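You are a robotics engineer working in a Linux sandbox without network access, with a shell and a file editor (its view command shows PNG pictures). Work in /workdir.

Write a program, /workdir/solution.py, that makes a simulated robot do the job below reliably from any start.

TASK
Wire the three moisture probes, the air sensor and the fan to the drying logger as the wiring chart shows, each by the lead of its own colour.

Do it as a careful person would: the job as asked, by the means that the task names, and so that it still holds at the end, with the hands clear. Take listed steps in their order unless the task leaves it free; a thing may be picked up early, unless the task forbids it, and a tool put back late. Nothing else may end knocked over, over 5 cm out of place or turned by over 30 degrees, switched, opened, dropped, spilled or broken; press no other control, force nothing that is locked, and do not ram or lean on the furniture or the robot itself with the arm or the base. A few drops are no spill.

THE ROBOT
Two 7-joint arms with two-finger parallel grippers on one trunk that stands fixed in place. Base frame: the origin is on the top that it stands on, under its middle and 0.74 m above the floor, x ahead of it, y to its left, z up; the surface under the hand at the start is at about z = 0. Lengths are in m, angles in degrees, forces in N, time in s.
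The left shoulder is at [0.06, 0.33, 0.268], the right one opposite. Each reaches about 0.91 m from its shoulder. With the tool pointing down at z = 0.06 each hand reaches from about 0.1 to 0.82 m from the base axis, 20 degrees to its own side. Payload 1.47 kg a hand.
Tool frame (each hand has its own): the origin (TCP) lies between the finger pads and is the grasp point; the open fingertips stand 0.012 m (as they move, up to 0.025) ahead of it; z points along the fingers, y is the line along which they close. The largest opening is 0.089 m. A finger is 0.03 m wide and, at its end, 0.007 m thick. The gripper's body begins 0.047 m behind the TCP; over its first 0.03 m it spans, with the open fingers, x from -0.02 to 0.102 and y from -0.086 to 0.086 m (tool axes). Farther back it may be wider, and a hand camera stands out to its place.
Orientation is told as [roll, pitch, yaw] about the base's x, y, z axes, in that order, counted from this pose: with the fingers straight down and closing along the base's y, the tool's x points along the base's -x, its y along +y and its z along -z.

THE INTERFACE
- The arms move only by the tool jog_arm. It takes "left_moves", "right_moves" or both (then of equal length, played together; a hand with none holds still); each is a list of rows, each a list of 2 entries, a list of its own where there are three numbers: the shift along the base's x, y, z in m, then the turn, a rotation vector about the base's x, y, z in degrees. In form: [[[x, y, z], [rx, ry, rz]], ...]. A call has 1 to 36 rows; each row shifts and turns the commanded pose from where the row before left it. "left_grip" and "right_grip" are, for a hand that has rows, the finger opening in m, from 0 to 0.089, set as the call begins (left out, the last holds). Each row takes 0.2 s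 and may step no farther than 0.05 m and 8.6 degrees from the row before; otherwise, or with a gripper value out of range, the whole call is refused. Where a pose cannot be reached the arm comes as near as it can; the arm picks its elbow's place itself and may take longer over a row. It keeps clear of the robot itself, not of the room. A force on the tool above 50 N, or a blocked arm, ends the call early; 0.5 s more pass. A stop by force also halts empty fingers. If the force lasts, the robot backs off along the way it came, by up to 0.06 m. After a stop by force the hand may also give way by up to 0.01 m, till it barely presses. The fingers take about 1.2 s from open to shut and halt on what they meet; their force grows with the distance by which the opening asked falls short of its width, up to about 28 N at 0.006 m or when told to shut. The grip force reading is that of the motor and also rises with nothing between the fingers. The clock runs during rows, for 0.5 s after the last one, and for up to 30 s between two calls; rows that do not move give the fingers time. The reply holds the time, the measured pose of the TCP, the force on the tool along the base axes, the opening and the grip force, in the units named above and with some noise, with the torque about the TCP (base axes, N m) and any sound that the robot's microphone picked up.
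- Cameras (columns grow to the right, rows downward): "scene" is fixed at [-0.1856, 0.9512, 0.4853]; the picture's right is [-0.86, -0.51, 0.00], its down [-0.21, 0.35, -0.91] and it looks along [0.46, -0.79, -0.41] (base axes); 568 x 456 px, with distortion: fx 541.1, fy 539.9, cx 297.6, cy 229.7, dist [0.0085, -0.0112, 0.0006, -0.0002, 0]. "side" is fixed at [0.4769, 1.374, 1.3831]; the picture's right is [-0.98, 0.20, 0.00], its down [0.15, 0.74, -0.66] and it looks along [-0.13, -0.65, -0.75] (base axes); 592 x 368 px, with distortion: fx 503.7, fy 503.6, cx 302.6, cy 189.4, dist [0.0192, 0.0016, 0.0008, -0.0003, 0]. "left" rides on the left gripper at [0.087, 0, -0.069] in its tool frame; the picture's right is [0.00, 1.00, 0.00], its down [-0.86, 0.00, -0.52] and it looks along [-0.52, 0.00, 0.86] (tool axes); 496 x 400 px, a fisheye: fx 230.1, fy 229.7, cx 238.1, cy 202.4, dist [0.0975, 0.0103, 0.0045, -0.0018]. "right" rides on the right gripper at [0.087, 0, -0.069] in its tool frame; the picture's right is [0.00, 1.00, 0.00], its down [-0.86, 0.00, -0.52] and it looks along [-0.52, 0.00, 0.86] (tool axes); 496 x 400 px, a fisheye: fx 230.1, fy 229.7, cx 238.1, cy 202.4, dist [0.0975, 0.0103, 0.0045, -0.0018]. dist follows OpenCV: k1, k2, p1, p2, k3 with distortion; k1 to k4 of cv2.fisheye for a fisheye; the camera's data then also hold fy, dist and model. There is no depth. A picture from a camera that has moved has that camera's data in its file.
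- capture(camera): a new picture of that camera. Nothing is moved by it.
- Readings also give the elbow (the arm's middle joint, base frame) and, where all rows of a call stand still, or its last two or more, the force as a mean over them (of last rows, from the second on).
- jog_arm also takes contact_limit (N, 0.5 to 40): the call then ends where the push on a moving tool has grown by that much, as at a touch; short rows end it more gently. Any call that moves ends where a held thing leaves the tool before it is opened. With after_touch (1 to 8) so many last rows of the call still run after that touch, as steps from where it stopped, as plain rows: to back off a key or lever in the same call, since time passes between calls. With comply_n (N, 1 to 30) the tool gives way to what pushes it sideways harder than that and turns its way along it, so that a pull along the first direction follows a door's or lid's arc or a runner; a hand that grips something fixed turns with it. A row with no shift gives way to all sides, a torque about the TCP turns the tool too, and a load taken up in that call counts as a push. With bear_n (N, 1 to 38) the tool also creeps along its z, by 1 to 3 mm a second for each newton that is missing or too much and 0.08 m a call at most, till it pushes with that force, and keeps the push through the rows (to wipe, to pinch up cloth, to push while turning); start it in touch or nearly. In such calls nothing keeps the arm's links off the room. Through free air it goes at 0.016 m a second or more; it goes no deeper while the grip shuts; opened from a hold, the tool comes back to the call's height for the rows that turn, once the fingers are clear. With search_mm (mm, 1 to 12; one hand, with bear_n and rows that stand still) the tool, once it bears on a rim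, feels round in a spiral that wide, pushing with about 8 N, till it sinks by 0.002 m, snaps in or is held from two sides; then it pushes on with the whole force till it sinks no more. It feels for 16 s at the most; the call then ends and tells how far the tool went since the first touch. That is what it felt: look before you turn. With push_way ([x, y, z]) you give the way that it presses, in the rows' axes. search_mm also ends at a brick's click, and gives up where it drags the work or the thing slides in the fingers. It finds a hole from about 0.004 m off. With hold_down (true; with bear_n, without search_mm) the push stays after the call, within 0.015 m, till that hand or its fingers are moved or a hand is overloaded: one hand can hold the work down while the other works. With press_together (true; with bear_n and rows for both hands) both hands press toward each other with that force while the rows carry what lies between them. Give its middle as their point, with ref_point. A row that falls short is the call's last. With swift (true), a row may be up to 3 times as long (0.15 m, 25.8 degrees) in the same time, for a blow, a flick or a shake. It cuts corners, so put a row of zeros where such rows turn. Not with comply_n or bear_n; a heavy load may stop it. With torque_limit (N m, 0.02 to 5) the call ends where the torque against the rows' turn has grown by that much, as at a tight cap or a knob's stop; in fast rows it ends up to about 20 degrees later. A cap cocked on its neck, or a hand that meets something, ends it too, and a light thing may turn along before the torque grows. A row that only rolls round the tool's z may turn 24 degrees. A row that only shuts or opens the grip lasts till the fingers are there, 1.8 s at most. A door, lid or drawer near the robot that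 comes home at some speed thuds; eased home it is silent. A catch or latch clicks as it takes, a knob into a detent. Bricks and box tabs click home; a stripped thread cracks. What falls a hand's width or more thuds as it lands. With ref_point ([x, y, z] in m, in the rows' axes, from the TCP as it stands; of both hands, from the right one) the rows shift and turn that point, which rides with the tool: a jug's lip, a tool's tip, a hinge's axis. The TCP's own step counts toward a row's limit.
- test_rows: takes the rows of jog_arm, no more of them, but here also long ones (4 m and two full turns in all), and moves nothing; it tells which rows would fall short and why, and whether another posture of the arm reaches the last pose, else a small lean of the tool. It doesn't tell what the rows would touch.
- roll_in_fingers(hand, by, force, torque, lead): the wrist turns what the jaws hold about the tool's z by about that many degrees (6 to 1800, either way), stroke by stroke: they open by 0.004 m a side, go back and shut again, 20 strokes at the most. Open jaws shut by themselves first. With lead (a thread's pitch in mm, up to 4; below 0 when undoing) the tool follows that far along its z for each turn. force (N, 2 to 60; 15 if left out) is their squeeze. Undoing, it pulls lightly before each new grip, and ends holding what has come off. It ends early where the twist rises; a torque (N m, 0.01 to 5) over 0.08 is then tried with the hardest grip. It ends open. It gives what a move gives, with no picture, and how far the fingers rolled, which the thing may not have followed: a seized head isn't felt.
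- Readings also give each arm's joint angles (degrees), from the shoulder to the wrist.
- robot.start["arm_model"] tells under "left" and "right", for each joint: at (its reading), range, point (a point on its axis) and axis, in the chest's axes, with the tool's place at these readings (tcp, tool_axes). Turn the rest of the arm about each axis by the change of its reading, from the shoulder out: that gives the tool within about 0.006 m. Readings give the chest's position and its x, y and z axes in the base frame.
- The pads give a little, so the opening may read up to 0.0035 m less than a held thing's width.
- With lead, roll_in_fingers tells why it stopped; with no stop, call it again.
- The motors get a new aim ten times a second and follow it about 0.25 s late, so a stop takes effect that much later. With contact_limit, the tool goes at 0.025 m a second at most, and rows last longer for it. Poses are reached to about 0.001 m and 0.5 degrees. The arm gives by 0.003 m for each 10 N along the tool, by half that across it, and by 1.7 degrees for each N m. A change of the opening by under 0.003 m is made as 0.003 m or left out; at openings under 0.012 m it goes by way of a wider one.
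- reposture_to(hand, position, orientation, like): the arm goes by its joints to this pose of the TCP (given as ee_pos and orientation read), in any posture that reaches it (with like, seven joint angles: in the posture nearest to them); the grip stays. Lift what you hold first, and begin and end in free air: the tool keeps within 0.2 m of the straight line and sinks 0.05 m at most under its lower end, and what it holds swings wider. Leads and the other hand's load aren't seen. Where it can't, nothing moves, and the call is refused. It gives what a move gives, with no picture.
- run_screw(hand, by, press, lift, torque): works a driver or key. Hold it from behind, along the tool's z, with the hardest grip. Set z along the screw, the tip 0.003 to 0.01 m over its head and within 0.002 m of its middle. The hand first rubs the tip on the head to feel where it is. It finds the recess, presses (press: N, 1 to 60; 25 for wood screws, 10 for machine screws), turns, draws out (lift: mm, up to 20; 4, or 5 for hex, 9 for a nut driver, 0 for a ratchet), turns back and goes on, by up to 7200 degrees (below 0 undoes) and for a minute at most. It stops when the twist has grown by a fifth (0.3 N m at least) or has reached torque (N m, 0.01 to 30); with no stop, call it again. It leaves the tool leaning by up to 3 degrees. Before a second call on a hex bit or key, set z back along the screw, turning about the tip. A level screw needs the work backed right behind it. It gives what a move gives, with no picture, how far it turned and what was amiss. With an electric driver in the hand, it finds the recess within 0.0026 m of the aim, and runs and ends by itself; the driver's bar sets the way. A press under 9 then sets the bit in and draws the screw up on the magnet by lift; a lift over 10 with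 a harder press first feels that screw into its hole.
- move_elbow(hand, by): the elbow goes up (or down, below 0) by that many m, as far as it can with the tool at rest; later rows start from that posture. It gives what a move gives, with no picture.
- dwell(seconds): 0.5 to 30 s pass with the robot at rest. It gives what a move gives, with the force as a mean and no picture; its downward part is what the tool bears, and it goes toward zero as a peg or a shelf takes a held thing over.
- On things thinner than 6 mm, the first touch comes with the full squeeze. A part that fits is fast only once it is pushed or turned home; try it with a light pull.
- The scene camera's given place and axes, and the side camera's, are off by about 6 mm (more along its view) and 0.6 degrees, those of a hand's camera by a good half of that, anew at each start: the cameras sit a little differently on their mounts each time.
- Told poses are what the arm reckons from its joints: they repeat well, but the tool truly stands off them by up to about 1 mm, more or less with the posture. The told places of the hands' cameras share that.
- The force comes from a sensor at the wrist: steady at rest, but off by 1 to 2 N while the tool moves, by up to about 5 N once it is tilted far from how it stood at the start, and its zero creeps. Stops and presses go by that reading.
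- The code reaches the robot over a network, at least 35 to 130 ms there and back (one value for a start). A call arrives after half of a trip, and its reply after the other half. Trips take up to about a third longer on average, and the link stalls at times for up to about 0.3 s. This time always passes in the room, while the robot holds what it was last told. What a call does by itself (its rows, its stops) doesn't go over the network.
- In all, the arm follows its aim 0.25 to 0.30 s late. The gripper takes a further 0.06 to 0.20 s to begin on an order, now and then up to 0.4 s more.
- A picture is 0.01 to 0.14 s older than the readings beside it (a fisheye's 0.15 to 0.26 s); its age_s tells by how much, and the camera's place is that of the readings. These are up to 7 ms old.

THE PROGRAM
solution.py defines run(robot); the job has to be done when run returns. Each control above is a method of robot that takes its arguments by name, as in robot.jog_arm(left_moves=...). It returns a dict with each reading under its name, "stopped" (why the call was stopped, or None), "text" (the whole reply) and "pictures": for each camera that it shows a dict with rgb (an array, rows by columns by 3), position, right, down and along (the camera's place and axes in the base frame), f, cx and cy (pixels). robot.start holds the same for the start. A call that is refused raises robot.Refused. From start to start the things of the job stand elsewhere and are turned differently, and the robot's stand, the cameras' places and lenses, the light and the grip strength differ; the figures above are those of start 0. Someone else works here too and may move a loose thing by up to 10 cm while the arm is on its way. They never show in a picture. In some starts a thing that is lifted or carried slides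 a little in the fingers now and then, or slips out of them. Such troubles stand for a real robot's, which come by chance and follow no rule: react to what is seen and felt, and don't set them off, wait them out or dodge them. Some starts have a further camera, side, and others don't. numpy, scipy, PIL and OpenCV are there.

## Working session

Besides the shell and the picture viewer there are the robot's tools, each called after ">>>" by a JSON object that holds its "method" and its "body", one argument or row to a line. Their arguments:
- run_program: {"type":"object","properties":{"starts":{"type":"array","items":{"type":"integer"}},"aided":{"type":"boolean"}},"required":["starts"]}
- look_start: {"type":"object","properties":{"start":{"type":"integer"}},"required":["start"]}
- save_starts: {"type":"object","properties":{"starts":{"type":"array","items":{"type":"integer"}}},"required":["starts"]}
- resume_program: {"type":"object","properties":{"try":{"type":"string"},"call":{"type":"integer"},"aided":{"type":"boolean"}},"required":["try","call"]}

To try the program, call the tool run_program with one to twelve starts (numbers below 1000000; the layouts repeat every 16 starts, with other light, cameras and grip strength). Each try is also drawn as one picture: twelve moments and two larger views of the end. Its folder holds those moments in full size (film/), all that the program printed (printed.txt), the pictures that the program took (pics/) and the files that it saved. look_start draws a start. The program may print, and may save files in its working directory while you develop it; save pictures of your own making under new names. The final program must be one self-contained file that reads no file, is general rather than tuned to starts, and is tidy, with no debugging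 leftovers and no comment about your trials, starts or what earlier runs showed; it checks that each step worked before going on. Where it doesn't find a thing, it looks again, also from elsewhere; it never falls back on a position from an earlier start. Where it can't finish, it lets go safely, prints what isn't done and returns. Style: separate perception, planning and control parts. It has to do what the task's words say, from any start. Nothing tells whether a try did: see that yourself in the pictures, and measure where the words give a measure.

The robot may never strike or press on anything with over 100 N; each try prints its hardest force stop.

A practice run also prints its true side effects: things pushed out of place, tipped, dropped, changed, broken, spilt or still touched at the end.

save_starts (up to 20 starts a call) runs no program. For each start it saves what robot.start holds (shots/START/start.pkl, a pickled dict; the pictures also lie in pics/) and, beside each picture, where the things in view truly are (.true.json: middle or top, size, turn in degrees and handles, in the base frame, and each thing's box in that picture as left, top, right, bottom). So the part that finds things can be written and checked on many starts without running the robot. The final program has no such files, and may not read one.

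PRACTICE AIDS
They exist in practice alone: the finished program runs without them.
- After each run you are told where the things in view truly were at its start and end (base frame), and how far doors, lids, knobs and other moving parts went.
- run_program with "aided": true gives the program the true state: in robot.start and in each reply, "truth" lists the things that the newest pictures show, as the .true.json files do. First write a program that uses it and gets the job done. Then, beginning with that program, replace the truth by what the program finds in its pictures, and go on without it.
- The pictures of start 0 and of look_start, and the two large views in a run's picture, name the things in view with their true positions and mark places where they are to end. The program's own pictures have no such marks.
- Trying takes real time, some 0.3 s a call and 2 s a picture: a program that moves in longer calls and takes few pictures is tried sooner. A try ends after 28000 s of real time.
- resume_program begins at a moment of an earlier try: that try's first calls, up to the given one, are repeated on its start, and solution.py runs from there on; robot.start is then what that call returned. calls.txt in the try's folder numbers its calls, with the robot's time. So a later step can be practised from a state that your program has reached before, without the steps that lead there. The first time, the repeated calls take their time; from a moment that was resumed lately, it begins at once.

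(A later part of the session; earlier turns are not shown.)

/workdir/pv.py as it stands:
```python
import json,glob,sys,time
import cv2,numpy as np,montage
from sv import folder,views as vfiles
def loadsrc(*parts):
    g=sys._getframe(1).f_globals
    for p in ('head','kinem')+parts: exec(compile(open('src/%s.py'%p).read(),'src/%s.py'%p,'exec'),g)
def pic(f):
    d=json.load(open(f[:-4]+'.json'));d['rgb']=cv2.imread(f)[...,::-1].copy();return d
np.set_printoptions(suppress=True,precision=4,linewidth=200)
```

```bash
cd /workdir && cat src/see3.py src/see4.py
```

```text
# ----------------------------------------------------------------------------
# Perception: the leads on the table
# ----------------------------------------------------------------------------
BODY_RADIUS, BODY_LENGTH = 0.00725, 0.030
PIN_LENGTH = {colour: 0.0095 if colour == "black" else 0.030 for colour in COLOURS}
TINTS = {"red": (1.0, 0.03), "yellow": (0.36, -0.81), "blue": (-0.21, 0.58)}  # log red/green, blue/green over the table's
LIGHTNESS = {"white": 0.52, "black": -0.7}
BARE = len(COLOURS)
CLEAN, AMONG_CABLES, COVERED = range(3)
LEAST_SCORE = 0.6


class Shares:
    """A view taken apart: for each pixel, how much of each lead's colour it holds and whether it is bare table."""

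    def __init__(self, view):
        self.view = view
        logs = np.log(cv2.GaussianBlur(view.rgb, (0, 0), 0.6) + 6.0)
        smooth = cv2.GaussianBlur(logs, (0, 0), 1.5)
        greenness = smooth[..., 1] - (smooth[..., 0] + smooth[..., 2]) / 2
        table = (greenness > 0.07) & (greenness < 0.22) & (np.abs(smooth[..., 0] - smooth[..., 2]) < 0.25)
        weight = cv2.erode(table.astype(np.float32), disc(2))[..., None]
        sums = cv2.resize(np.dstack([logs * weight, weight]), None, fx=0.25, fy=0.25, interpolation=cv2.INTER_AREA)
        sums = cv2.GaussianBlur(sums, (0, 0), 3) + 0.02 * cv2.GaussianBlur(sums, (0, 0), 12) + 1e-4 * sums.mean(axis=(0, 1))
        logs -= cv2.resize(sums[..., :3] / (sums[..., 3:] + 1e-12), logs.shape[1::-1])
        tint, lightness = logs[..., [0, 2]] - logs[..., 1:2], logs[..., 1]
        strength = np.linalg.norm(tint, axis=2)
        layers = {}
        for colour, pure in TINTS.items():
            along = tint @ pure / np.linalg.norm(pure)
            layers[colour] = np.where(along > 0.86 * strength, along / np.linalg.norm(pure), 0.0)
        tinted = np.clip((np.max(list(layers.values()), axis=0) - 0.3) / 0.15, 0.0, 1.0)
        for colour, pure in LIGHTNESS.items():
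            layers[colour] = (1.0 - tinted) * lightness / pure
        colours = np.clip(np.dstack([layers[colour] for colour in COLOURS]), 0.0, 1.0)
        bare = (colours.max(axis=2) < 0.45) & (cv2.GaussianBlur(strength, (0, 0), 1.0) < 0.11)
        self.layers = np.dstack([colours, bare]).astype(np.float32)

    def at(self, points):
        """The shares at a grid of points (all zero where out of sight)."""
        pixels = self.view.project(points).astype(np.float32)
        shares = cv2.remap(self.layers, pixels[..., 0], pixels[..., 1], cv2.INTER_LINEAR)
        return shares * self.view.shows(pixels)[..., None]

    def around(self, centre, yaw, along, across):
        """The shares on a level patch in a plug's own axes, given in millimetres."""
        return self.at(grid(centre, heading(yaw) / 1000, heading(yaw + 90) / 1000, along, across))


@dataclass
class Plug:
    colour: str
    centre: np.ndarray  # of its body
    yaw: float  # the way its pin points
    score: float
    clutter: int = CLEAN


def plug_template(colour):
    """Weighted marks (along, across, layer, weight) that add up to about 1 on a plug."""
    own, black = COLOURS.index(colour), COLOURS.index("black")
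    parts = [(range(-14, 15, 2), (-5, -2, 2, 5), own, 0.75),
             (range(-14, 15, 4), (-12, -10, 10, 12), own, -0.45),
             ((-21, -19, 18, 20), (-6, 6), own, -0.25),
             ((-21, -19), (-1, 1), black, 0.15),
             ((-30, -34, -38), (0,), own, 0.15),
             ((28, 32, 36), (0,), own, -0.15)]
    return np.array([(a, n, layer, weight / len(along) / len(across))
                     for along, across, layer, weight in parts for a in along for n in across])


def fit_plug(shares, colour, centre, reach, yaws):
    """The plug that fits best within `reach` millimetres of a point."""
    marks, half = plug_template(colour), reach + 45
    span = np.arange(-half, half + 1)
    patch = shares.around(centre, 0.0, span, span)
    layers = marks[:, 2].astype(int)
    best, yaws = np.zeros(2), np.asarray(yaws, float)
    for shifts, turns in ((np.arange(-reach, reach + 1, 2.0), None), (np.arange(-2, 2.1, 0.5), np.arange(-8, 8.1, 2.0))):
        yaws = yaws if turns is None else yaw + turns
        places = (best[0] + shifts + 1j * (best[1] + shifts[:, None])).ravel()
        spots = places[:, None, None] + np.exp(1j * np.radians(yaws))[:, None] * (marks[:, 0] + 1j * marks[:, 1])
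        scores = np.zeros(spots.shape[:2])
        for layer in set(layers):
            some = spots[..., layers == layer]
            scores += ndimage.map_coordinates(patch[..., layer], [some.imag + half, some.real + half], order=1) @ marks[layers == layer, 3]
        place, turn = np.unravel_index(scores.argmax(), scores.shape)
        best, yaw = np.array([places[place].real, places[place].imag]), yaws[turn]
    return Plug(colour, centre + np.append(best, 0.0) / 1000, wrap(yaw), scores.max())


def clutter_at(shares, plug):
    """Whether the fingers can take a plug cleanly, only from above other cables, or not at all."""
    own = COLOURS.index(plug.colour)
    foreign = [layer for layer in range(BARE) if layer != own]
    body = shares.around(plug.centre, plug.yaw, np.arange(-11, 13), np.arange(-4, 5))
    if np.count_nonzero(body[..., foreign].max(axis=2) > 0.55) > 12:
        return COVERED
    clutter = CLEAN
    for side in (-1, 1):
        flank = shares.around(plug.centre, plug.yaw, np.arange(-22, 14), side * np.arange(7, 24))
        flank[:5, :, [own, COLOURS.index("black")]] = 0.0
        taken = (flank[..., :BARE].max(axis=2) > 0.6).astype(np.uint8)
        if cv2.erode(taken, disc(4), borderValue=0).any():
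            return COVERED
        if np.count_nonzero(taken[:14]) > 12:
            clutter = AMONG_CABLES
    return clutter


def solid_cells(layers, colour, cell):
    """The cells of a map at which something as thick as a plug's body has this colour, the likeliest first."""
    own, core = layers[..., COLOURS.index(colour)], disc(round(0.006 / cell))
    solid = cv2.filter2D(own, -1, core / core.sum()) - 0.5 * cv2.blur(own, (19, 19))
    solid[cv2.blur(layers[..., BARE], (35, 35)) < 0.25] = 0.0
    cells = []
    while len(cells) < 12 and solid.max() > 0.42:
        cells.append(np.unravel_index(solid.argmax(), solid.shape))
        cv2.circle(solid, cells[-1][::-1], 9, 0.0, -1)
    return cells


def protrusion(shares, row, socket):
    """How far the body of the socket's plug stands out from the face, or None where none is in it."""
    behind = np.arange(0.075, 0.008, -0.001)
    edges = shares.at(grid(socket.mouth, -row.ahead, row.left, behind, (-0.0045, 0.0045)))[..., COLOURS.index(socket.lead)]
    body = ndimage.binary_opening(edges.min(axis=0) > 0.45, np.ones(9))
    if not body.any():
        return None
    sight = socket.mouth - BODY_LENGTH * row.ahead - shares.view.place
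    return behind[body.argmax()] - 0.8 * BODY_RADIUS * abs(sight @ row.ahead / sight[2])


def seating(shares, row, socket):
    out = protrusion(shares, row, socket)
    return "empty" if out is None else "partly" if out > BODY_LENGTH + 0.009 else "home"


def nearest_picture(pictures, point):
    return min(pictures, key=lambda shares: np.linalg.norm(shares.view.place - point))


# ----------------------------------------------------------------------------
# Perception: the model of the bench
# ----------------------------------------------------------------------------
DEVICE_SIZES = {"red": (0.052, 0.09), "blue": (0.052, 0.09), "yellow": (0.060, 0.09), "logger": (0.042, 0.09),
                "white": (0.032, 0.15), "black": (0.048, 0.18)}  # room taken to each side of a socket, height
COLUMN_RADIUS = 0.07
CELL = 0.002


class Bench:
    """What stands on the table: the devices, the plugs in their sockets and the arms' columns."""

    def __init__(self, row, sockets, columns):
        self.row, self.sockets, self.columns = row, sockets, columns
        self.logger = [socket for socket in sockets if socket.device == "logger"]
        self.middle = np.mean([self.left_of(socket.mouth) for socket in self.logger])

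    def left_of(self, point):
        return self.row.local(point)[1]

    def ends(self, colour):
        return [socket for socket in self.sockets if socket.lead == colour]

    def open_leads(self):
        return [colour for colour in COLOURS if any(socket.state != "home" for socket in self.ends(colour))]

    def occupied(self, points, margin=0.0, plugs=True):
        ahead, left, height = np.moveaxis(self.row.local(points), -1, 0)
        taken = (ahead > 0.14) & (height < 0.36)
        for socket in self.sockets:
            half_width, top = DEVICE_SIZES[socket.device]
            aside = np.abs(left - self.left_of(socket.mouth)) - margin
            taken |= (ahead > -margin) & (aside < half_width) & (height < top + margin)
            if plugs and socket.state != "empty":
                taken |= (ahead > -0.06) & (aside < BODY_RADIUS) & (height < SOCKET_HEIGHT + BODY_RADIUS + margin)
        for column in self.columns:
            taken |= (np.linalg.norm(points[..., :2] - column[:2], axis=-1) < COLUMN_RADIUS + margin) & (height < 0.34)
        return taken

    def hides(self, view, points):
        """Which points on the table a view cannot see for what stands there."""
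        rise = (view.place - points) / (view.place[2] - points[..., 2:])
        return np.any([self.occupied(points + height * rise, 0.002) for height in (0.0, 0.02, 0.04, 0.075, 0.12, 0.16)], axis=0)


class Table:
    """The table in front of the devices as a set of views shows it: a map and the loose plugs."""

    def __init__(self, bench, pictures):
        self.bench, self.pictures = bench, pictures
        row = bench.row
        self.points = grid(row.point(0.0, bench.middle, 0.003), row.left, row.ahead,
                           np.arange(-0.66, 0.66, CELL), np.arange(-0.32, 0.04, CELL))
        self.layers = np.zeros((*self.points.shape[:2], BARE + 1), np.float32)
        nearest = np.full(self.points.shape[:2], np.inf)
        for shares in pictures:
            view = shares.view
            distance = np.linalg.norm(self.points - view.place, axis=2)
            better = (distance < nearest) & view.shows(view.project(self.points))
            better[better] = ~bench.hides(view, self.points[better])
            self.layers[better], nearest[better] = shares.at(self.points)[better], distance[better]
        self.plugs = {colour: self.loose_plugs(colour) for colour in bench.open_leads()}

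    def loose_plugs(self, colour):
        found = []
        for cell in solid_cells(self.layers, colour, CELL):
            shares = nearest_picture(self.pictures, self.points[cell])
            plug = fit_plug(shares, colour, np.append(self.points[cell][:2], BODY_RADIUS), 12, np.arange(0, 360, 12))
            if plug.score > LEAST_SCORE and not self.bench.hides(shares.view, plug.centre):
                plug.clutter = clutter_at(shares, plug)
                found.append(plug)
        found.sort(key=lambda plug: -plug.score)
        return [plug for k, plug in enumerate(found) if all(np.linalg.norm(plug.centre - other.centre) > 0.013 for other in found[:k])]

    def litter(self, leaving=None):
        """A coarse grid of places for a plug's body, and how littered each is once the lead `leaving` is lifted."""
        clear = self.layers[..., BARE]
        if leaving:
            clear = np.maximum(clear, cv2.dilate(self.layers[..., COLOURS.index(leaving)], disc(2)) > 0.4)
        litter = cv2.GaussianBlur(1.0 - clear, (0, 0), sigmaX=0.02 / CELL, sigmaY=0.022 / CELL)
        places = self.points[::5, ::5].reshape(-1, 3)
        return places + (BODY_RADIUS - places[:, 2:]) * UP, litter[::5, ::5].ravel()

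    def cable_spots(self, colour):
        """Places, with the cable's direction, where a lead's cable lies straight and alone."""
        own = self.layers[..., COLOURS.index(colour)]
        others = np.delete(self.layers[..., :BARE], COLOURS.index(colour), axis=2).max(axis=2) > 0.7
        alone = (cv2.blur(others.astype(np.float32), (17, 17)) < 0.01) & (cv2.blur(self.layers[..., BARE], (17, 17)) > 0.6)
        spots = []
        for row, column in np.argwhere(alone & (own > 0.45))[::3]:
            cells = np.argwhere(own[max(row - 8, 0):row + 9, max(column - 8, 0):column + 9] > 0.35)
            if len(cells) < 20 or min(row, column) < 8:
                continue
            spreads, directions = np.linalg.eigh(np.cov(CELL * cells.T))
            if spreads[0] < 0.002 ** 2 and spreads[1] > 0.008 ** 2:
                shift = CELL * (cells.mean(axis=0) - 8) @ [self.bench.row.ahead, self.bench.row.left]
                yaw = self.bench.row.yaw + math.degrees(math.atan2(directions[1, 1], directions[0, 1]))
                spots.append((self.points[row, column] + shift, yaw))
        return spots
```

```bash
cd /workdir && cat src/see1.py src/see2.py src/dev.py build.sh
```

```text
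# ----------------------------------------------------------------------------
# Perception: cameras
# ----------------------------------------------------------------------------
FINGERTIP_ROW = 24  # pixels below the picture's centre at which the fingers begin
PALM_ROW = 140


class View:
    """A hand camera's picture. `mount` corrects the told place (m) and axes (degrees), in camera axes."""

    def __init__(self, picture, side, opening, mount):
        self.rgb = np.asarray(picture["rgb"], np.float32)
        self.side, self.opening = side, opening
        self.told_place = np.array(picture["position"], float)
        self.told_axes = Rotation.from_matrix(np.array([picture["right"], picture["down"], picture["along"]]).T).as_matrix()
        self.focal = np.array([picture["f"], picture["fy"]], float)
        self.centre = np.array([picture["cx"], picture["cy"]], float)
        self.lens = np.array(picture["dist"], float)
        self.remount(mount)

    def remount(self, mount):
        self.place = self.told_place + self.told_axes @ mount[:3]
        self.axes = self.told_axes @ turned(mount[3:])

    def project(self, points):
        local = (np.asarray(points) - self.place) @ self.axes
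        across = np.hypot(local[..., 0], local[..., 1]) + 1e-12
        angle = np.arctan2(across, local[..., 2])
        radius = angle * np.polyval([*self.lens[::-1], 1.0], angle ** 2)
        return local[..., :2] * (radius / across)[..., None] * self.focal + self.centre

    def rays(self, pixels):
        flat = (np.asarray(pixels, float) - self.centre) / self.focal
        radius = np.linalg.norm(flat, axis=-1) + 1e-12
        angle = radius
        for _ in range(12):
            angle = radius / np.polyval([*self.lens[::-1], 1.0], angle ** 2)
        return np.concatenate([flat * (np.sin(angle) / radius)[..., None], np.cos(angle)[..., None]], -1) @ self.axes.T

    def onto(self, pixels, point, normal=UP):
        rays = self.rays(pixels)
        return self.place + rays * (((point - self.place) @ normal) / (rays @ normal))[..., None]

    def shows(self, pixels):
        """Which pixels lie in the picture and are not taken up by the gripper."""
        u, v = np.moveaxis(pixels - self.centre, -1, 0)
        inside = (pixels >= 2).all(-1) & (pixels[..., 0] < self.rgb.shape[1] - 3) & (np.hypot(u, v) < 1.15 * self.focal[0])
        between_fingers = (np.abs(u) < 900 * self.opening - 4) & (v < PALM_ROW)
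        return inside & ((v < FINGERTIP_ROW) | between_fingers)

    def sample(self, points):
        """The colours at a grid of points, and which of the points are in sight."""
        pixels = self.project(points).astype(np.float32)
        return cv2.remap(self.rgb, pixels[..., 0], pixels[..., 1], cv2.INTER_LINEAR), self.shows(pixels)


def grid(origin, across, down, columns, rows):
    return origin + np.asarray(columns)[None, :, None] * across + np.asarray(rows)[:, None, None] * down


def disc(radius):
    return cv2.getStructuringElement(cv2.MORPH_ELLIPSE, (2 * radius + 1, 2 * radius + 1))


# ----------------------------------------------------------------------------
# Perception: the devices and their sockets
# ----------------------------------------------------------------------------
COLOURS = ("red", "blue", "yellow", "white", "black")
SOCKET_HEIGHT = 0.045
CHART_LEAN = math.radians(22.0)


@dataclass
class Row:
    """The line of the devices' front faces; `ahead` points into the sockets."""
    origin: np.ndarray
    yaw: float

    @property
    def ahead(self):
        return heading(self.yaw)

    @property
    def left(self):
        return heading(self.yaw + 90.0)

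    def local(self, points):
        return (np.asarray(points) - self.origin) @ np.array([self.ahead, self.left, UP]).T

    def point(self, ahead, left, height):
        return self.origin + ahead * self.ahead + left * self.left + height * UP


def hole_marks(view, ahead):
    """Pixels of the round dark marks that have a socket's size on a face across `ahead`."""
    value = cv2.GaussianBlur(view.rgb.max(axis=2), (0, 0), 0.7) + 4.0
    darkness = 1.0 - value / cv2.morphologyEx(value, cv2.MORPH_CLOSE, disc(9))
    labels = ndimage.label(darkness > 0.3)[0]
    marks = []
    for index, box in enumerate(ndimage.find_objects(labels), 1):
        weight = np.where(labels[box] == index, darkness[box], 0.0)
        if not 8 <= np.count_nonzero(weight) <= 300 or weight.max() < 0.42:
            continue
        weight = np.clip(weight - 0.5 * weight.max(), 0.0, None)
        rows, columns = np.nonzero(weight)
        pixels = np.column_stack([columns + box[1].start, rows + box[0].start]).astype(float)
        mark = np.average(pixels, axis=0, weights=weight[rows, columns])
        ray = view.rays(mark)
        if len(pixels) < 6 or ray[2] > -0.2 or ray @ ahead < 0.4 or not view.shows(mark + [0, 5]):
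            continue
        middle = view.onto(mark, SOCKET_HEIGHT * UP)
        radii = 2 * np.sqrt(np.linalg.eigvalsh(np.cov(view.onto(pixels, middle, ahead).T, bias=True))[1:])
        angles = np.linspace(0, 2 * np.pi, 16, endpoint=False)[None, :, None]
        ring = view.sample(middle + 0.008 * (np.cos(angles) * np.cross(UP, ahead) + np.sin(angles) * UP))[0].max(axis=2)
        if 0.002 < radii[0] and radii[1] < min(0.0052, 1.6 * radii[0]) and ring.min() > 0.72 * ring.max():
            marks.append(mark)
    return marks


def fit_row(points):
    """The line across the robot's front on which most of the points lie, and which of them do."""
    best = np.zeros(len(points), bool)
    for yaw in np.arange(-20.0, 20.1, 0.5):
        depth = points @ heading(yaw)
        near = np.abs(depth[:, None] - depth) < 0.007
        if near.sum(axis=1).max() > best.sum():
            best = near[near.sum(axis=1).argmax()]
    slope, x = np.polyfit(points[best, 1], points[best, 0], 1)
    return Row(np.array([x, 0.0, 0.0]), -math.degrees(math.atan(slope))), best


def locate_holes(views):
    """Sockets seen in several views, from left to right, and both cameras' mounts, fitted together."""
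    sightings = [(view, mark) for view in views for mark in hole_marks(view, heading(0.0))]
    if len(sightings) < 6:
        return np.empty((0, 3)), {}
    points = np.array([view.onto(mark, SOCKET_HEIGHT * UP) for view, mark in sightings])
    row, on_row = fit_row(points)
    along = row.local(points)[:, 1]
    order = [i for i in np.argsort(-along) if on_row[i]]
    groups = [g for g in np.split(order, np.flatnonzero(np.diff(along[order]) < -0.012) + 1) if len(g) > 1]
    seen = [(sightings[i], hole) for hole, group in enumerate(groups) for i in group]
    sides = sorted({view.side for view in views})

    def unpack(x):
        return dict(zip(sides, x[:6 * len(sides)].reshape(-1, 6))), x[6 * len(sides):].reshape(-1, 3)

    def misfit(x):
        mounts, holes = unpack(x)
        for view in views:
            view.remount(mounts[view.side])
        slips = [(view.project(holes[hole]) - mark) / 0.4 for (view, mark), hole in seen]
        priors = [mount / [0.003, 0.003, 0.006, 0.35, 0.35, 0.35] for mount in mounts.values()]
        line = holes[:, 0] - np.polyval(np.polyfit(holes[:, 1], holes[:, 0], 1), holes[:, 1])
        return np.concatenate([*slips, *priors, line / 0.0007, (holes[:, 2] - SOCKET_HEIGHT) / 0.0007])

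    if len(groups) < 3:
        return np.empty((0, 3)), {}
    first = np.concatenate([np.zeros(6 * len(sides)), *(points[group].mean(axis=0) for group in groups)])
    best = least_squares(misfit, first, loss="soft_l1", x_scale="jac", max_nfev=25).x
    misfit(best)
    mounts, holes = unpack(best)
    return holes, mounts


@dataclass(eq=False)
class Socket:
    mouth: np.ndarray
    device: str
    label: np.ndarray = None
    lead: str = None
    state: str = "empty"  # "empty", "partly" or "home"


def face_patch(views, row, mouth, half_width, low, high):
    """The face round a socket, at 0.5 mm a pixel, from the nearest view that shows it whole."""
    points = grid(mouth, -row.left, UP, np.arange(-half_width, half_width, 0.0005), np.arange(high, low, -0.0005))
    for view in sorted(views, key=lambda view: np.linalg.norm(view.place - mouth) + abs((view.place - mouth) @ row.left)):
        patch, shown = view.sample(points)
        if shown.all():
            return patch
    return None


def name_sockets(views, row, holes):
    """Each hole with its device: "logger" or the device's colour."""
    sockets = []
    for mouth in holes:
        face, lettering = face_patch(views, row, mouth, 0.012, -0.013, -0.007), face_patch(views, row, mouth, 0.021, 0.010, 0.037)
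        if face is None or lettering is None:
            continue
        red, green, blue = np.median(face, axis=(0, 1)) + 5.0
        if red > 1.7 * green:
            device = "red"
        elif blue > 1.7 * red:
            device = "blue"
        elif min(red, green) > 1.5 * blue:
            device = "yellow"
        elif np.count_nonzero(np.linalg.norm(holes - mouth, axis=1) < 0.065) > 1:
            device = "logger"
        else:
            device = "black" if np.median(lettering[..., 1]) < 0.6 * green else "white"
        sockets.append(Socket(mouth, device, glyph(lettering) if device == "logger" else None))
    return [socket for socket in sockets if socket.device != "logger" or socket.label is not None]


def sockets_complete(sockets):
    return sorted(socket.device for socket in sockets) == sorted(COLOURS + ("logger",) * len(COLOURS))


# ----------------------------------------------------------------------------
# Perception: the wiring chart
# ----------------------------------------------------------------------------
def glyph(patch):
    """The dark lettering in the middle of a patch, cut out and scaled to a height of 24 pixels."""
    grey = patch.mean(axis=2)
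    paper, ink = np.percentile(grey, [65, 2])
    darkness = np.clip((paper - grey) / max(paper - ink, 0.2 * paper), 0.0, 1.0)
    labels, count = ndimage.label(darkness > 0.5)
    height = len(grey)
    letters = [index for index, (rows, _) in enumerate(ndimage.find_objects(labels), 1)
               if 0.35 * height < rows.stop - rows.start < 0.95 * height]
    if not letters:
        return None
    cut = darkness[ndimage.find_objects(np.isin(labels, letters).astype(int))[0]]
    return cv2.resize(cut, (max(4, round(24 * cut.shape[1] / cut.shape[0])), 24), interpolation=cv2.INTER_AREA)


def likeness(a, b):
    flat = [cv2.GaussianBlur(cv2.resize(g, (24, 24)), (0, 0), 1.2).ravel() for g in (a, b)]
    return np.corrcoef(*flat)[0, 1] - 0.5 * abs(math.log(a.shape[1] / b.shape[1]))


def terminal_dots(sheet):
    """The evenly spaced column of round dots in which the chart's lines end, from the top down."""
    value = sheet.max(axis=2)
    dark = (value < 0.66 * cv2.morphologyEx(value, cv2.MORPH_CLOSE, disc(15))).astype(np.uint8)
    _, _, stats, middles = cv2.connectedComponentsWithStats(cv2.morphologyEx(dark, cv2.MORPH_OPEN, disc(6)))
    dots = middles[(stats[:, 2:4].max(axis=1) < 30)]
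    best, column = 6.0, None
    for top in dots:
        for bottom in dots:
            drop = bottom - top
            if 120 < drop[1] < 220 and abs(drop[0]) < 0.25 * drop[1]:
                gaps = np.linalg.norm(np.linspace(top, bottom, len(COLOURS))[:, None] - dots, axis=2)
                if gaps.min(axis=1).max() < best:
                    best, column = gaps.min(axis=1).max(), dots[gaps.argmin(axis=1)]
    return column


def line_evidence(patch):
    """How much a stretch of one of the chart's lines looks like each of COLOURS."""
    red, green, blue = np.moveaxis(patch / np.percentile(patch, 80, axis=(0, 1)), -1, 0)
    kinds = [red > 1.6 * np.maximum(green, blue), blue > 1.6 * red, green > 1.5 * blue, np.maximum(red, blue) < 0.42]
    shares = [np.median(kind.sum(axis=0)) for kind in kinds]
    return shares[:3] + [3.0 - max(shares), shares[3]]


def read_chart(view, row, logger):
    """The logger's socket for each lead's colour, or None where the picture doesn't settle it."""
    upward = math.cos(CHART_LEAN) * UP + math.sin(CHART_LEAN) * row.ahead
    middle = row.point(0.23, row.local(view.place)[1], 0.17)
    sheet, shown = view.sample(grid(middle, -row.left, -upward, np.arange(-0.35, 0.35, 0.001), np.arange(-0.2, 0.2, 0.001)))
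    sheet[~shown] = 0.0
    dots = terminal_dots(sheet)
    if dots is None:
        return None
    down = (dots[-1] - dots[0]) / (len(dots) - 1) / 41.0

    def beside(dot, near, far, half_height):
        pixels = grid(dot, np.array([1.0, 0.0]), down, np.arange(near, far), np.arange(-half_height, half_height + 1))
        return cv2.remap(sheet, pixels.astype(np.float32), None, cv2.INTER_LINEAR)

    lines = np.array([line_evidence(beside(dot, -42, -26, 11)) for dot in dots])
    entries = [glyph(beside(dot, 18, 80, 19)) for dot in dots]
    if any(entry is None for entry in entries):
        return None
    matches = np.array([[likeness(entry, socket.label) for socket in logger] for entry in entries])
    colours, targets = lines.argmax(axis=1), matches.argmax(axis=1)
    ranked = np.sort(matches, axis=1)
    if len(set(colours)) < len(dots) or len(set(targets)) < len(dots) or (ranked[:, -1] - ranked[:, -2]).min() < 0.08:
        return None
    return {COLOURS[colour]: logger[target] for colour, target in zip(colours, targets)}


_LOG = open("log.txt", "w")
def log(*a):
    _LOG.write(" ".join(str(x) for x in a) + "\n"); _LOG.flush()
np.set_printoptions(suppress=True, precision=4, linewidth=200)
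_call = Rig.call
_N = [0]
def _logged(self, control, **arguments):
    try:
        out = _call(self, control, **arguments)
    except Setback as e:
        log("   REFUSED", e); raise
    r = self.reading; _N[0] += 1
    h = arguments.get("hand") or ("left" if "left_moves" in arguments else "right")
    extra = {k: v for k, v in arguments.items() if k in ("contact_limit", "left_grip", "right_grip", "bear_n", "search_mm")}
    log("   ", control[:3], h[0], r["time"], r[h + "_ee_pos"], r[h + "_orientation"], "F", r.get(h + "_mean force", r[h + "_force"]), "w", r[h + "_width"],
        np.round(r[h + "_joint angles"]).astype(int).tolist(), extra or "", (r["stopped"] or "")[:110], [l for l in r["text"].split("\n") if l.startswith("heard") or "short" in l] or "")
    return out
Rig.call = _logged

import pickle, time as _time, traceback
def _wrap(cls, name, after=None, before=None):
    f = getattr(cls, name) if isinstance(cls, type) else cls[name]
    def g(*a, **k):
        if before: before(*a, **k)
        out = f(*a, **k)
        if after: after(out, *a, **k)
        return out
    if isinstance(cls, type): setattr(cls, name, g)
    else: cls[name] = g
def print(*a): log("PRINT", *a)
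_V = []
def _looked(v, job, arm):
    _V.append(v); log("LOOK", len(_V), arm.side, job.rig.reading["time"], arm.pose.p)
_wrap(Job, "look", _looked)
def _sockets(out, job):
    log("SOCKETS", [(s.device[:3], (s.mouth * 1000).round(1).tolist()) for s in job.bench.sockets], {a.side: np.r_[a.mount[:3] * 1000, a.mount[3:]].round(2).tolist() for a in job.arms})
_wrap(Job, "find_sockets", _sockets)
def _wiring(out, job):
    log("WIRING", [s.lead for s in job.bench.sockets]); pickle.dump(dict(row=(job.bench.row.origin, job.bench.row.yaw), sockets=[vars(s) for s in job.bench.sockets], mounts={a.side: a.mount for a in job.arms}), open("bench.pkl", "wb"))
_wrap(Job, "read_wiring", _wiring)
_S = [0]
def _survey(out, job, *a):
    _S[0] += 1
    log("SURVEY", _S[0], job.rig.reading["time"], "".join(s.state[0] for s in job.bench.sockets), {c: [(p.centre[:2].round(3).tolist(), round(p.yaw), round(float(p.score), 2), p.clutter) for p in ps] for c, ps in job.table.plugs.items()})
    t = job.table; best = np.full(t.points.shape[:2], 9.0); im = np.zeros(t.points.shape, np.float32)
    for sh in t.pictures:
        rgb, ok = sh.view.sample(t.points); d = np.where(ok, np.abs(t.points[..., 1] - sh.view.place[1]), 9); k = d < best; im[k] = rgb[k]; best[k] = d[k]
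    cv2.imwrite("map%02d.png" % _S[0], np.clip(im * 1.25, 0, 255).astype(np.uint8)[::-1, ::-1, ::-1])
_wrap(Job, "survey", _survey)
def _move(job, m):
    log("MOVE", job.rig.reading["time"], m.kind, m.colour, m.arm.side, "lean", m.lean, "at", m.grasp.p, "to", m.socket and (m.socket.device, m.socket.mouth), "hang" if len(m.path) > 6 else "", m.path[3].p if len(m.path) > 6 else m.path[-1].p)
_wrap(Job, "perform", before=_move)
_wrap(globals(), "protrusion", lambda out, sh, row, s: log("PROT", s.lead, s.device, out and round(out * 1000, 1)))
_wrap(Job, "take_plug", lambda out, job, m: log("TAKEN", round(out * 1000, 2), m.arm.width))
def _clut(out, sh, p):
    if sh.view.place[2] < 0.22: log("CLOSE", p.colour, p.centre, round(p.yaw, 1), round(p.score, 2), out)
_wrap(globals(), "clutter_at", _clut)
_wrap(Insertion, "enter", lambda out, i: log("ENTERED", i.socket.lead, round(i.depth * 1000, 1)))
_wrap(Insertion, "push", lambda out, i, *a: log("PUSHED", i.socket.lead, out, a, round(i.depth * 1000, 1), (i.arm.force - i.zero_force).round(1)))
_run = run
def run(robot):
    import builtins
    try: _run(robot)
    except Exception: log(traceback.format_exc()); builtins.print(traceback.format_exc()[-400:])
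    log("CPU", _time.process_time())
#!/bin/bash
# ./build.sh [dev] [extra.py]
cd /workdir
cat src/{head,kinem,see1,see2,see3,see4,plan,arm,job}.py > solution.py
[ "$1" = dev ] && cat src/dev.py >> solution.py
[ -n "$2" ] && cat "$2" >> solution.py
python3 -c "import ast;ast.parse(open('solution.py').read())" && wc -l solution.py
```

```bash
cd /workdir && cat brief.py ctx.py prof.py; python3 brief.py 012 | cut -c1-190 | head -150
```

```text
import sys,re,glob
# compact story of each try
for d in sorted(sum([glob.glob('runs/'+a+'*') for a in sys.argv[1:]],[])):
    out=[];cur=None
    for l in open(d+'/log.txt'):
        w=l.split()
        if not w:continue
        if w[0]=='MOVE':
            k={'plug':'P','shift':'S','tow':'T','press':'R'}[w[2]];c=w[4] if k=='P' else w[3];a=w[5] if k=='P' else w[4]
            dev=re.search(r"to \('(\w+)'",l)
            out.append('%d %s:%s/%s%s%s'%(float(w[1]),k,c[:3],a[0],'>'+dev.group(1)[0] if dev else '','H' if 'hang' in l else ''))
        elif w[0]=='PRINT':
            t=' '.join(w[1:]).replace('Trying again: ','')
            out.append('!'+t[:70]) if not t.startswith('All five') else out.append('DONE')
        elif w[0]=='PUSHED':out[-1]+=' [%s %s %s]'%(w[2][0],w[5],re.search(r'\[\s*(\S+)',l).group(1))
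        elif w[0]=='ENTERED':out[-1]+=' e'+w[2]
        elif w[0].startswith('Trace'):out.append('CRASH')
        elif 'pop' in l or 'thud' in l:out.append('<%s>'%('pop' if 'pop' in l else 'thud'))
    print(d[5:],' | '.join(out));print()
import sys,re,glob
# ctx.py run pattern before [max]
pat,n=sys.argv[2],int(sys.argv[3]);mx=int(sys.argv[4]) if len(sys.argv)>4 else 99;k=0
def sh(l):
    l=re.sub(r'\s+',' ',l);l=l.replace(', ',',').replace("'",'').replace('contact_limit','lim').replace('stopped in row','STOP').replace('the force on the tool ','')
    if '-j' not in sys.argv:l=re.sub(r'\[(-?\d+,){6}-?\d+\]','',l)
    return l[:190]
for d in sorted(glob.glob('runs/'+sys.argv[1]+'*')):
    L=open(d+'/log.txt').read().split('\n')
    for i,l in enumerate(L):
        if re.search(pat,l) and k<mx:
            k+=1;print('--',d[5:],i);print('\n'.join(sh(x) for x in L[i-n:i+1]))
import sys,re,glob,numpy as np
col=sys.argv[2];mx=int(sys.argv[3]);k=0
for d in sorted(glob.glob('runs/'+sys.argv[1]+'*')):
    L=open(d+'/log.txt').read().split('\n')
    for i,l in enumerate(L):
        if l.startswith('ENTERED '+col) and k<mx:
            k+=1
            def P(l):
                a=re.findall(r'\[([^\]]*)\]',l);return [np.array(eval('['+x+']')) for x in a[:3]]
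            e=float(l.split()[2]);x0=P(L[i-1])[0][0]-e/1000;o=[]
            for m in L[i+1:]:
                if m.startswith('PUSHED'):o.append(m.split()[2]);break
                if not m.startswith('    jog'):continue
                p,a,f=P(m);o.append('%.1f:%.0f%s'%((p[0]-x0)*1000,-f[0],'' if np.hypot(f[1],f[2])<2.5 else '(%.0f,%.0f)'%(f[1],f[2])))
            print(d[-2:],*o)
012_start16 166 P:bla/l>l e3.4 [T 12.1 -11.7] | 281 S:bla/r | 366 P:bla/r>b e3.2 [T 11.3 -8.9] | 466 P:whi/l>l e11.3 [F 31.2 -12.] [T 4.6 -13.6] | 629 P:whi/l>w e6.6 [F 31.6 -15.1] [T 5.0 -1

012_start17 184 P:bla/r>l e3.2 [T 10.1 -8.1] | 276 P:bla/r>b | !something lies under the fingers at the black plug. | 356 S:bla/r | 440 S:bla/l | 508 P:bla/r>b | !the right arm fell short. |

012_start18 284 P:bla/r>l e3.0 [T 10.5 -13.8] | 417 S:bla/r | !something lies under the fingers at the black plug. | 486 P:bla/r>b | !there is no room for the fingers at the black plug. | 55

012_start23 175 P:bla/l>lH e3.1 [T 10.3 -10.1] | 341 P:bla/r>b e2.3 [F 12.8 -19.3] [F -11.7 -0.7] | 467 R:bla/r>b [F -12.1 -0.] | 541 R:bla/l>b [F -12.3 -0.2] | 603 P:whi/l>l e11.8 [T 31.4 -

012_start24 172 P:yel/r>l e11.3 [F 31.1 -17.] [T 5.2 -16.6] | 333 P:yel/r>y e11.3 [F 32.3 -8.9] [T 4.7 -11.6] | 474 P:bla/r>l e3.5 [F 11.1 -9.] [T -16.0 -5.6] | 583 S:bla/r | 659 P:bla/r>b |
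```

```bash
cd /workdir && python3 brief.py 012 | sed 's/something lies under the fingers at the/under/; s/there is no room for the fingers at the/noroom/; s/the //g'
```

```text
012_start16 166 P:bla/l>l e3.4 [T 12.1 -11.7] | 281 S:bla/r | 366 P:bla/r>b e3.2 [T 11.3 -8.9] | 466 P:whi/l>l e11.3 [F 31.2 -12.] [T 4.6 -13.6] | 629 P:whi/l>w e6.6 [F 31.6 -15.1] [T 5.0 -15.6] | 797 P:blu/l>b e10.4 [T 30.3 -10.4] | 910 S:blu/l | 990 P:blu/l>l | !blue plug did not find its socket. | 1167 P:blu/l>l e11.4 [T 33.3 -12.] | 1314 P:red/l>l e10.9 [T 32.0 -9.1] | 1443 S:red/l | !left hand was held up: stopped in row 3 (left hand): force on  | 1527 S:red/r | 1612 P:red/l>r e11.1 [T 31.7 -15.7] | 1746 T:yel/r | !right arm cannot follow path. | 1822 T:yel/l | 1898 P:yel/r>lH | !under yellow plug. | 1954 S:yel/r | 2030 P:yel/r>lH | !reposture_to was refused: it found no way there; nothing moved. | <thud> | 2167 S:yel/l | 2253 P:yel/l>lH e6.3 [T 31.2 -15.7] | 2461 P:yel/l>y e10.8 [T 31.4 -16.3] | DONE

012_start17 184 P:bla/r>l e3.2 [T 10.1 -8.1] | 276 P:bla/r>b | !under black plug. | 356 S:bla/r | 440 S:bla/l | 508 P:bla/r>b | !right arm fell short. | 565 P:whi/l>l e8.9 [T 32.1 -15.1] | 685 P:whi/r>w e11.9 [F 31.9 -11.4] [T 3.2 -14.9] | 845 P:bla/r>b | !noroom black plug. | 908 P:blu/l>b | !blue plug did not find its socket. | <thud> | 1052 P:blu/l>l e9.0 [T 30.9 -11.2] | 1182 P:blu/l>b e11.2 [T 31.2 -14.1] | 1308 P:yel/r>l e6.7 [T 32.5 -11.] | 1430 P:yel/r>y e11.1 [T 29.8 -11.4] | 1561 S:red/r | !there is no room for fingers at red plug. | 1631 S:red/r | !right hand was held up: stopped in row 3 (right hand): force o | 1717 P:red/r>lH | !there is no room for fingers at red plug. | 1779 T:bla/r | !something lies under fingers at black cable. | 1845 T:bla/l | !something lies under fingers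 at black cable. | 1902 S:bla/r | !black plug is not where it was seen. | 1954 S:bla/l | !black plug is not where it was seen. | 2006 P:red/l>lH | !there is no room for fingers at red plug. | 2064 T:bla/r | !something lies under fingers at black cable. | 2123 T:red/l | 2205 P:red/r>lH e11.7 [T 32.4 -17.3] | 2381 P:red/l>r e11.3 [T 31.2 -14.7] | 2535 T:bla/l | !something lies under fingers at black cable. | 2592 T:bla/r | 2676 P:bla/r>b e4.0 [T 11.4 -14.] | DONE

012_start18 284 P:bla/r>l e3.0 [T 10.5 -13.8] | 417 S:bla/r | !under black plug. | 486 P:bla/r>b | !noroom black plug. | 558 P:whi/r>l e11.3 [T 30.3 -9.5] | 701 P:blu/r>b e11.0 [T 30.9 -8.9] | 831 S:blu/l | 904 P:blu/r>l e11.1 [T 31.9 -14.3] | 1061 P:yel/r>l e10.8 [T 30.4 -11.4] | 1222 P:yel/r>y e11.2 [T 31.8 -14.] | 1354 S:red/r | !there is no room for fingers at red plug. | 1403 S:bla/r | 1490 S:bla/r | 1590 P:bla/r>b | !right arm cannot follow path. | 1673 P:bla/r>b | !right arm cannot follow path. | !A view is left out: reposture_to was refused: it found no way there; n | 1750 S:bla/r | 1845 P:bla/r>b | !right arm cannot follow path. | 1928 T:bla/r | 2022 P:bla/r>b e3.6 [T 12.8 -15.8] | 2146 T:whi/r | !something lies under fingers at white cable. | 2226 T:whi/r | !right hand was held up: stopped in row 3 (right hand): force o | 2325 S:whi/r | !right arm cannot follow path. | 2405 S:whi/r | !reposture_to was refused: it found no way there; nothing moved. | 2469 T:whi/r | !something lies under fingers at white cable. | 2554 S:whi/l | !something lies under fingers at white plug. | 2624 T:whi/r | !reposture_to was refused: it found no way there; nothing moved. | 2672 T:red/r | 2777 P:whi/r>w | !there is no room for fingers at white plug. | 2855 P:red/r>lH e8.5 [T 30.4 -9.9] | 3052 P:red/l>r e10.6 [F 31.1 -9.] [F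 5.4 -42.2] | 3206 R:red/l>r [F 5.6 -44.8] | 3315 P:whi/r>w e6.5 [T 33.1 -9.6] | 3449 R:red/r>r [F 5.5 -45.1] | 3565 R:red/l>r [F 5.6 -45.3] | 3660 R:red/r>r [F 5.2 -43.4] | 3772 R:red/l>r [F 5.5 -42.5] | 3865 R:red/r>r [F 5.5 -43.5] | !Not wired: red lead(s).

012_start23 175 P:bla/l>lH e3.1 [T 10.3 -10.1] | 341 P:bla/r>b e2.3 [F 12.8 -19.3] [F -11.7 -0.7] | 467 R:bla/r>b [F -12.1 -0.] | 541 R:bla/l>b [F -12.3 -0.2] | 603 P:whi/l>l e11.8 [T 31.4 -17.1] | 735 P:whi/l>w e11.3 [T 32.2 -16.3] | 861 P:blu/l>b e11.5 [T 32.0 -15.4] | 985 S:blu/l | !A view is left out: reposture_to was refused: it found no way there; n | 1066 S:blu/l | 1145 P:red/l>l e11.2 [T 32.2 -9.1] | 1260 S:red/l | !noroom red plug. | 1318 P:yel/r>l e11.4 [T 31.8 -9.7] | 1446 P:yel/l>y e11.7 [T 30.7 -16.8] | 1579 S:blu/l | 1652 P:blu/l>l e11.4 [T 30.2 -9.4] | 1791 S:red/r | !there is no room for fingers at red plug. | 1854 R:bla/r>b [F -12.7 0.2] | 1930 T:red/l | 2019 S:red/r | 2097 P:red/l>r e11.8 [T 32.1 -16.6] | 2239 R:bla/l>b [F -12.3 0.1] | 2301 R:bla/r>b [F -11.8 0.3] | 2367 R:bla/l>b [F -12.2 -0.1] | 2429 R:bla/r>b [F -13.0 0.1] | 2496 R:bla/l>b [F -12.0 -0.3] | 2558 R:bla/r>b [F -12.1 0.1] | 2624 R:bla/l>b [F -12.6 0.] | 2685 R:bla/r>b [F -12.4 0.] | 2749 R:bla/l>b [F -12.4 -0.] | 2811 R:bla/r>b [F -11.7 0.2] | 2877 R:bla/l>b [F -12.1 0.] | 2940 R:bla/r>b [F -12.8 0.3] | 3007 R:bla/l>b [F -12.0 -0.1] | 3069 R:bla/r>b [F -11.9 -0.1] | 3137 R:bla/l>b [F -11.7 -0.2] | 3198 R:bla/r>b [F -12.3 -0.2] | !Not wired: black lead(s).

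012_start24 172 P:yel/r>l e11.3 [F 31.1 -17.] [T 5.2 -16.6] | 333 P:yel/r>y e11.3 [F 32.3 -8.9] [T 4.7 -11.6] | 474 P:bla/r>l e3.5 [F 11.1 -9.] [T -16.0 -5.6] | 583 S:bla/r | 659 P:bla/r>b | !reposture_to was refused: it found no way there; nothing moved. | 714 S:bla/r | 793 P:bla/r>b e3.2 [T 11.9 -15.5] | 900 P:blu/l>b e11.2 [T 32.9 -12.9] | 1010 P:blu/l>l e10.8 [T 31.0 -14.8] | 1142 P:red/r>lH e11.0 [F 31.6 -10.] [T 4.8 -10.4] | 1315 P:red/l>r e11.3 [T 31.6 -16.7] | 1452 S:whi/l | !left hand was held up: stopped in row 1 (left hand): force on  | 1529 S:whi/r | !under white plug. | 1580 S:whi/r | !something lies under fingers at white plug. | 1634 T:whi/r | 1725 T:whi/l | 1805 P:whi/r>lH | !noroom white plug. | 1855 P:whi/r>wH | !there is no room for fingers at white plug. | 1907 S:whi/l | 1979 P:whi/l>lH | !reposture_to was refused: it found no way there; nothing moved. | <thud> | 2099 P:whi/r>lH e8.8 [F 31.7 -14.9] [T 6.1 -15.4] | 2290 P:whi/r>w e10.3 [F 31.9 -11.4] [T 4.5 -5.9] | DONE
```

```bash
cd /workdir && ls runs/012_start23 runs/012_start23/film; ls shots | head -30; ls shots/0; cat t15.py; cat t14.py
```

```text
runs/012_start23:
bench.pkl
calls.txt
film
film.png
log.txt
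map01.png
map02.png
map03.png
map04.png
map05.png
map06.png
map07.png
map08.png
map09.png
map10.png
map11.png
map12.png
map13.png
map14.png
map15.png
map16.png
map17.png
map18.png
map19.png
map20.png
map21.png
map22.png
map23.png
map24.png
map25.png
map26.png
map27.png
map28.png
map29.png
map30.png
map31.png
map32.png
map33.png
map34.png
map35.png
map36.png
pics
printed.txt
solution.py

runs/012_start23/film:
00_0s.png
01_74s.png
02_173s.png
03_277s.png
04_533s.png
05_810s.png
06_1114s.png
07_1527s.png
08_2094s.png
09_2446s.png
10_2856s.png
11_3235s.png
0
1
10
11
12
13
14
15
2
3
4
5
6
7
8
9
pics
start.pkl
from t14 import *
loadsrc('see1','see2','see3','see4','plan')
import t14
from model import MODEL
class A:
    def __init__(s,h): s.side=h;s.chain=Chain(MODEL,h);s.outward=np.sign(s.chain.shoulder[1])
arms=[A('left'),A('right')]
for s in map(int,sys.argv[1:]):
    tb=table(s);t0=time.time();out=[]
    for k in range(5):
        m=Planner(tb,arms,[]).best_move()
        if m is None:out.append('None');break
        out.append('%s:%s/%s/%s%s%s'%(m.colour[:3],m.kind[0],m.arm.side[0],int(m.lean),'H' if len(m.path)>5 else '','' if not m.socket else m.socket.device[0].upper()))
        for so in tb.bench.ends(m.colour):so.state='home'
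        del tb.plugs[m.colour]
    print(s,*out,round(time.time()-t0))
from pv import *
loadsrc('see1','see2','see3','see4')
import pickle
from t11 import truth
res=pickle.load(open('tmp/holes.pkl','rb'))
REL=dict(red=[.38,.044],blue=[.285,.088],yellow=[.19,0],white=[-.2,-.044],black=[-.32,-.088])
YC={s:y for y,ss in {0:(1,4,6,8,12,15),.2:(0,7,9,10,13),-.1:(3,),-.2:(11,),-.3:(2,5,14)}.items() for s in ss}
def true_bench(s):
    so=[Socket(np.array([.4,YC[s]+y,.045]),c if k==0 else 'logger',None,c) for c,ys in REL.items() for k,y in enumerate(ys)]
    return Bench(Row(np.array([.4,0,0.]),0.),so,[np.array([.06,.33,.268]),np.array([.06,-.33,.268])])
def table(s):
    holes,m=res[s]
    return Table(true_bench(s),[Shares(View(pic(f),h,0.089,m[h])) for h in('left','right') for f in vfiles(s,h)[:4]])
if __name__=='__main__':
  E={};Fa={};t0=time.time();ims=[]
  for s in range(16):
    holes,m=res[s]
    A=[View(pic(f),h,0.089,m[h]) for h in('left','right') for f in vfiles(s,h)[4:]]
    so=name_sockets(A,fit_row(holes)[0],holes)
    line='%d %s'%(s,''.join(k.device[0] if k.device!='black' else 'k' for k in so))
    tb=table(s);T=truth(s);found=set()
    for c,ps in tb.plugs.items():
        for p in ps:
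            d=[(np.linalg.norm(np.array(t['centre'])-(0 if c=='black' else 0.01)*heading(t['yaw']+90)-p.centre),i) for i,t in enumerate(T) if t['name'].startswith(c)]
            dist,i=min(d);t=T[i]
            if dist>0.01 or abs(wrap(p.yaw-t['yaw']-90))>20:line+=' F:%s%s%.2f'%(c,p.centre[:2].round(2),p.score);continue
            found.add(i);E.setdefault(c,[]).append(p.score)
            if p.clutter:line+=' c%d:%s'%(p.clutter,c)
    line+=''.join(' MISS:%s%s'%(t['name'][:5],t['centre'][:2]) for i,t in enumerate(T) if i not in found)
    print(line,[len(tb.cable_spots(c)) for c in COLOURS])
    if s in(0,4,7,13):ims.append((np.clip(tb.layers@np.array([[0,0,1],[1,.3,0],[0,1,1],[1,1,1],[1,0,1],[.1,.35,.1]]),0,1)*255).astype(np.uint8)[::-1,::-1].copy())
  print({c:np.sort(e)[:3].round(2).tolist() for c,e in E.items()},time.time()-t0)
  montage.montage(ims,'tmp/m.png',2,1.2,['']*4)
```

View /workdir/runs/012_start17/film.png

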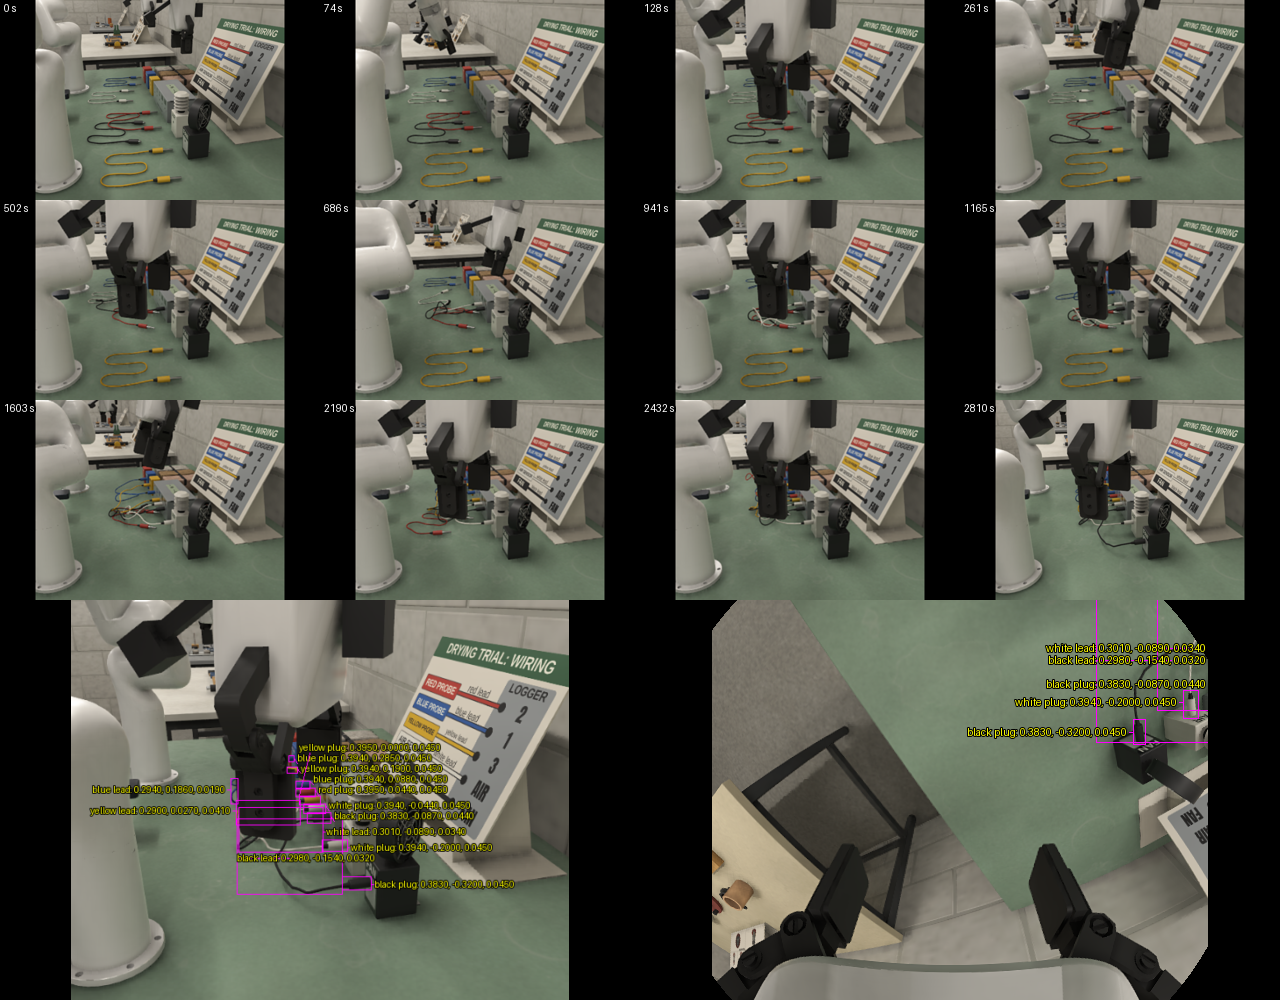

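```bash
cd /workdir && python3 montage.py tmp/m.png 2 1.2 runs/012_start17/map{01,02,03,06,10,14,18,22}.png; cat montage.py | head -30
```

```text
import sys,cv2,numpy as np
def montage(files,out,cols,scale=1.0,labels=None):
    ims=[cv2.imread(f) if isinstance(f,str) else f for f in files]
    ims=[cv2.resize(i,None,fx=scale,fy=scale,interpolation=cv2.INTER_CUBIC if scale>1 else cv2.INTER_AREA) for i in ims]
    H=max(i.shape[0] for i in ims);W=max(i.shape[1] for i in ims)
    rows=(len(ims)+cols-1)//cols
    M=np.zeros((rows*H,cols*W,3),np.uint8)
    for k,i in enumerate(ims):
        r,c=divmod(k,cols);M[r*H:r*H+i.shape[0],c*W:c*W+i.shape[1]]=i
        t=labels[k] if labels else (files[k][-30:] if isinstance(files[k],str) else str(k))
        cv2.putText(M,t,(c*W+4,r*H+14),0,0.45,(0,255,255),1)
    cv2.imwrite(out,M)
if __name__=='__main__':
    montage(sys.argv[4:],sys.argv[1],int(sys.argv[2]),float(sys.argv[3]))
```

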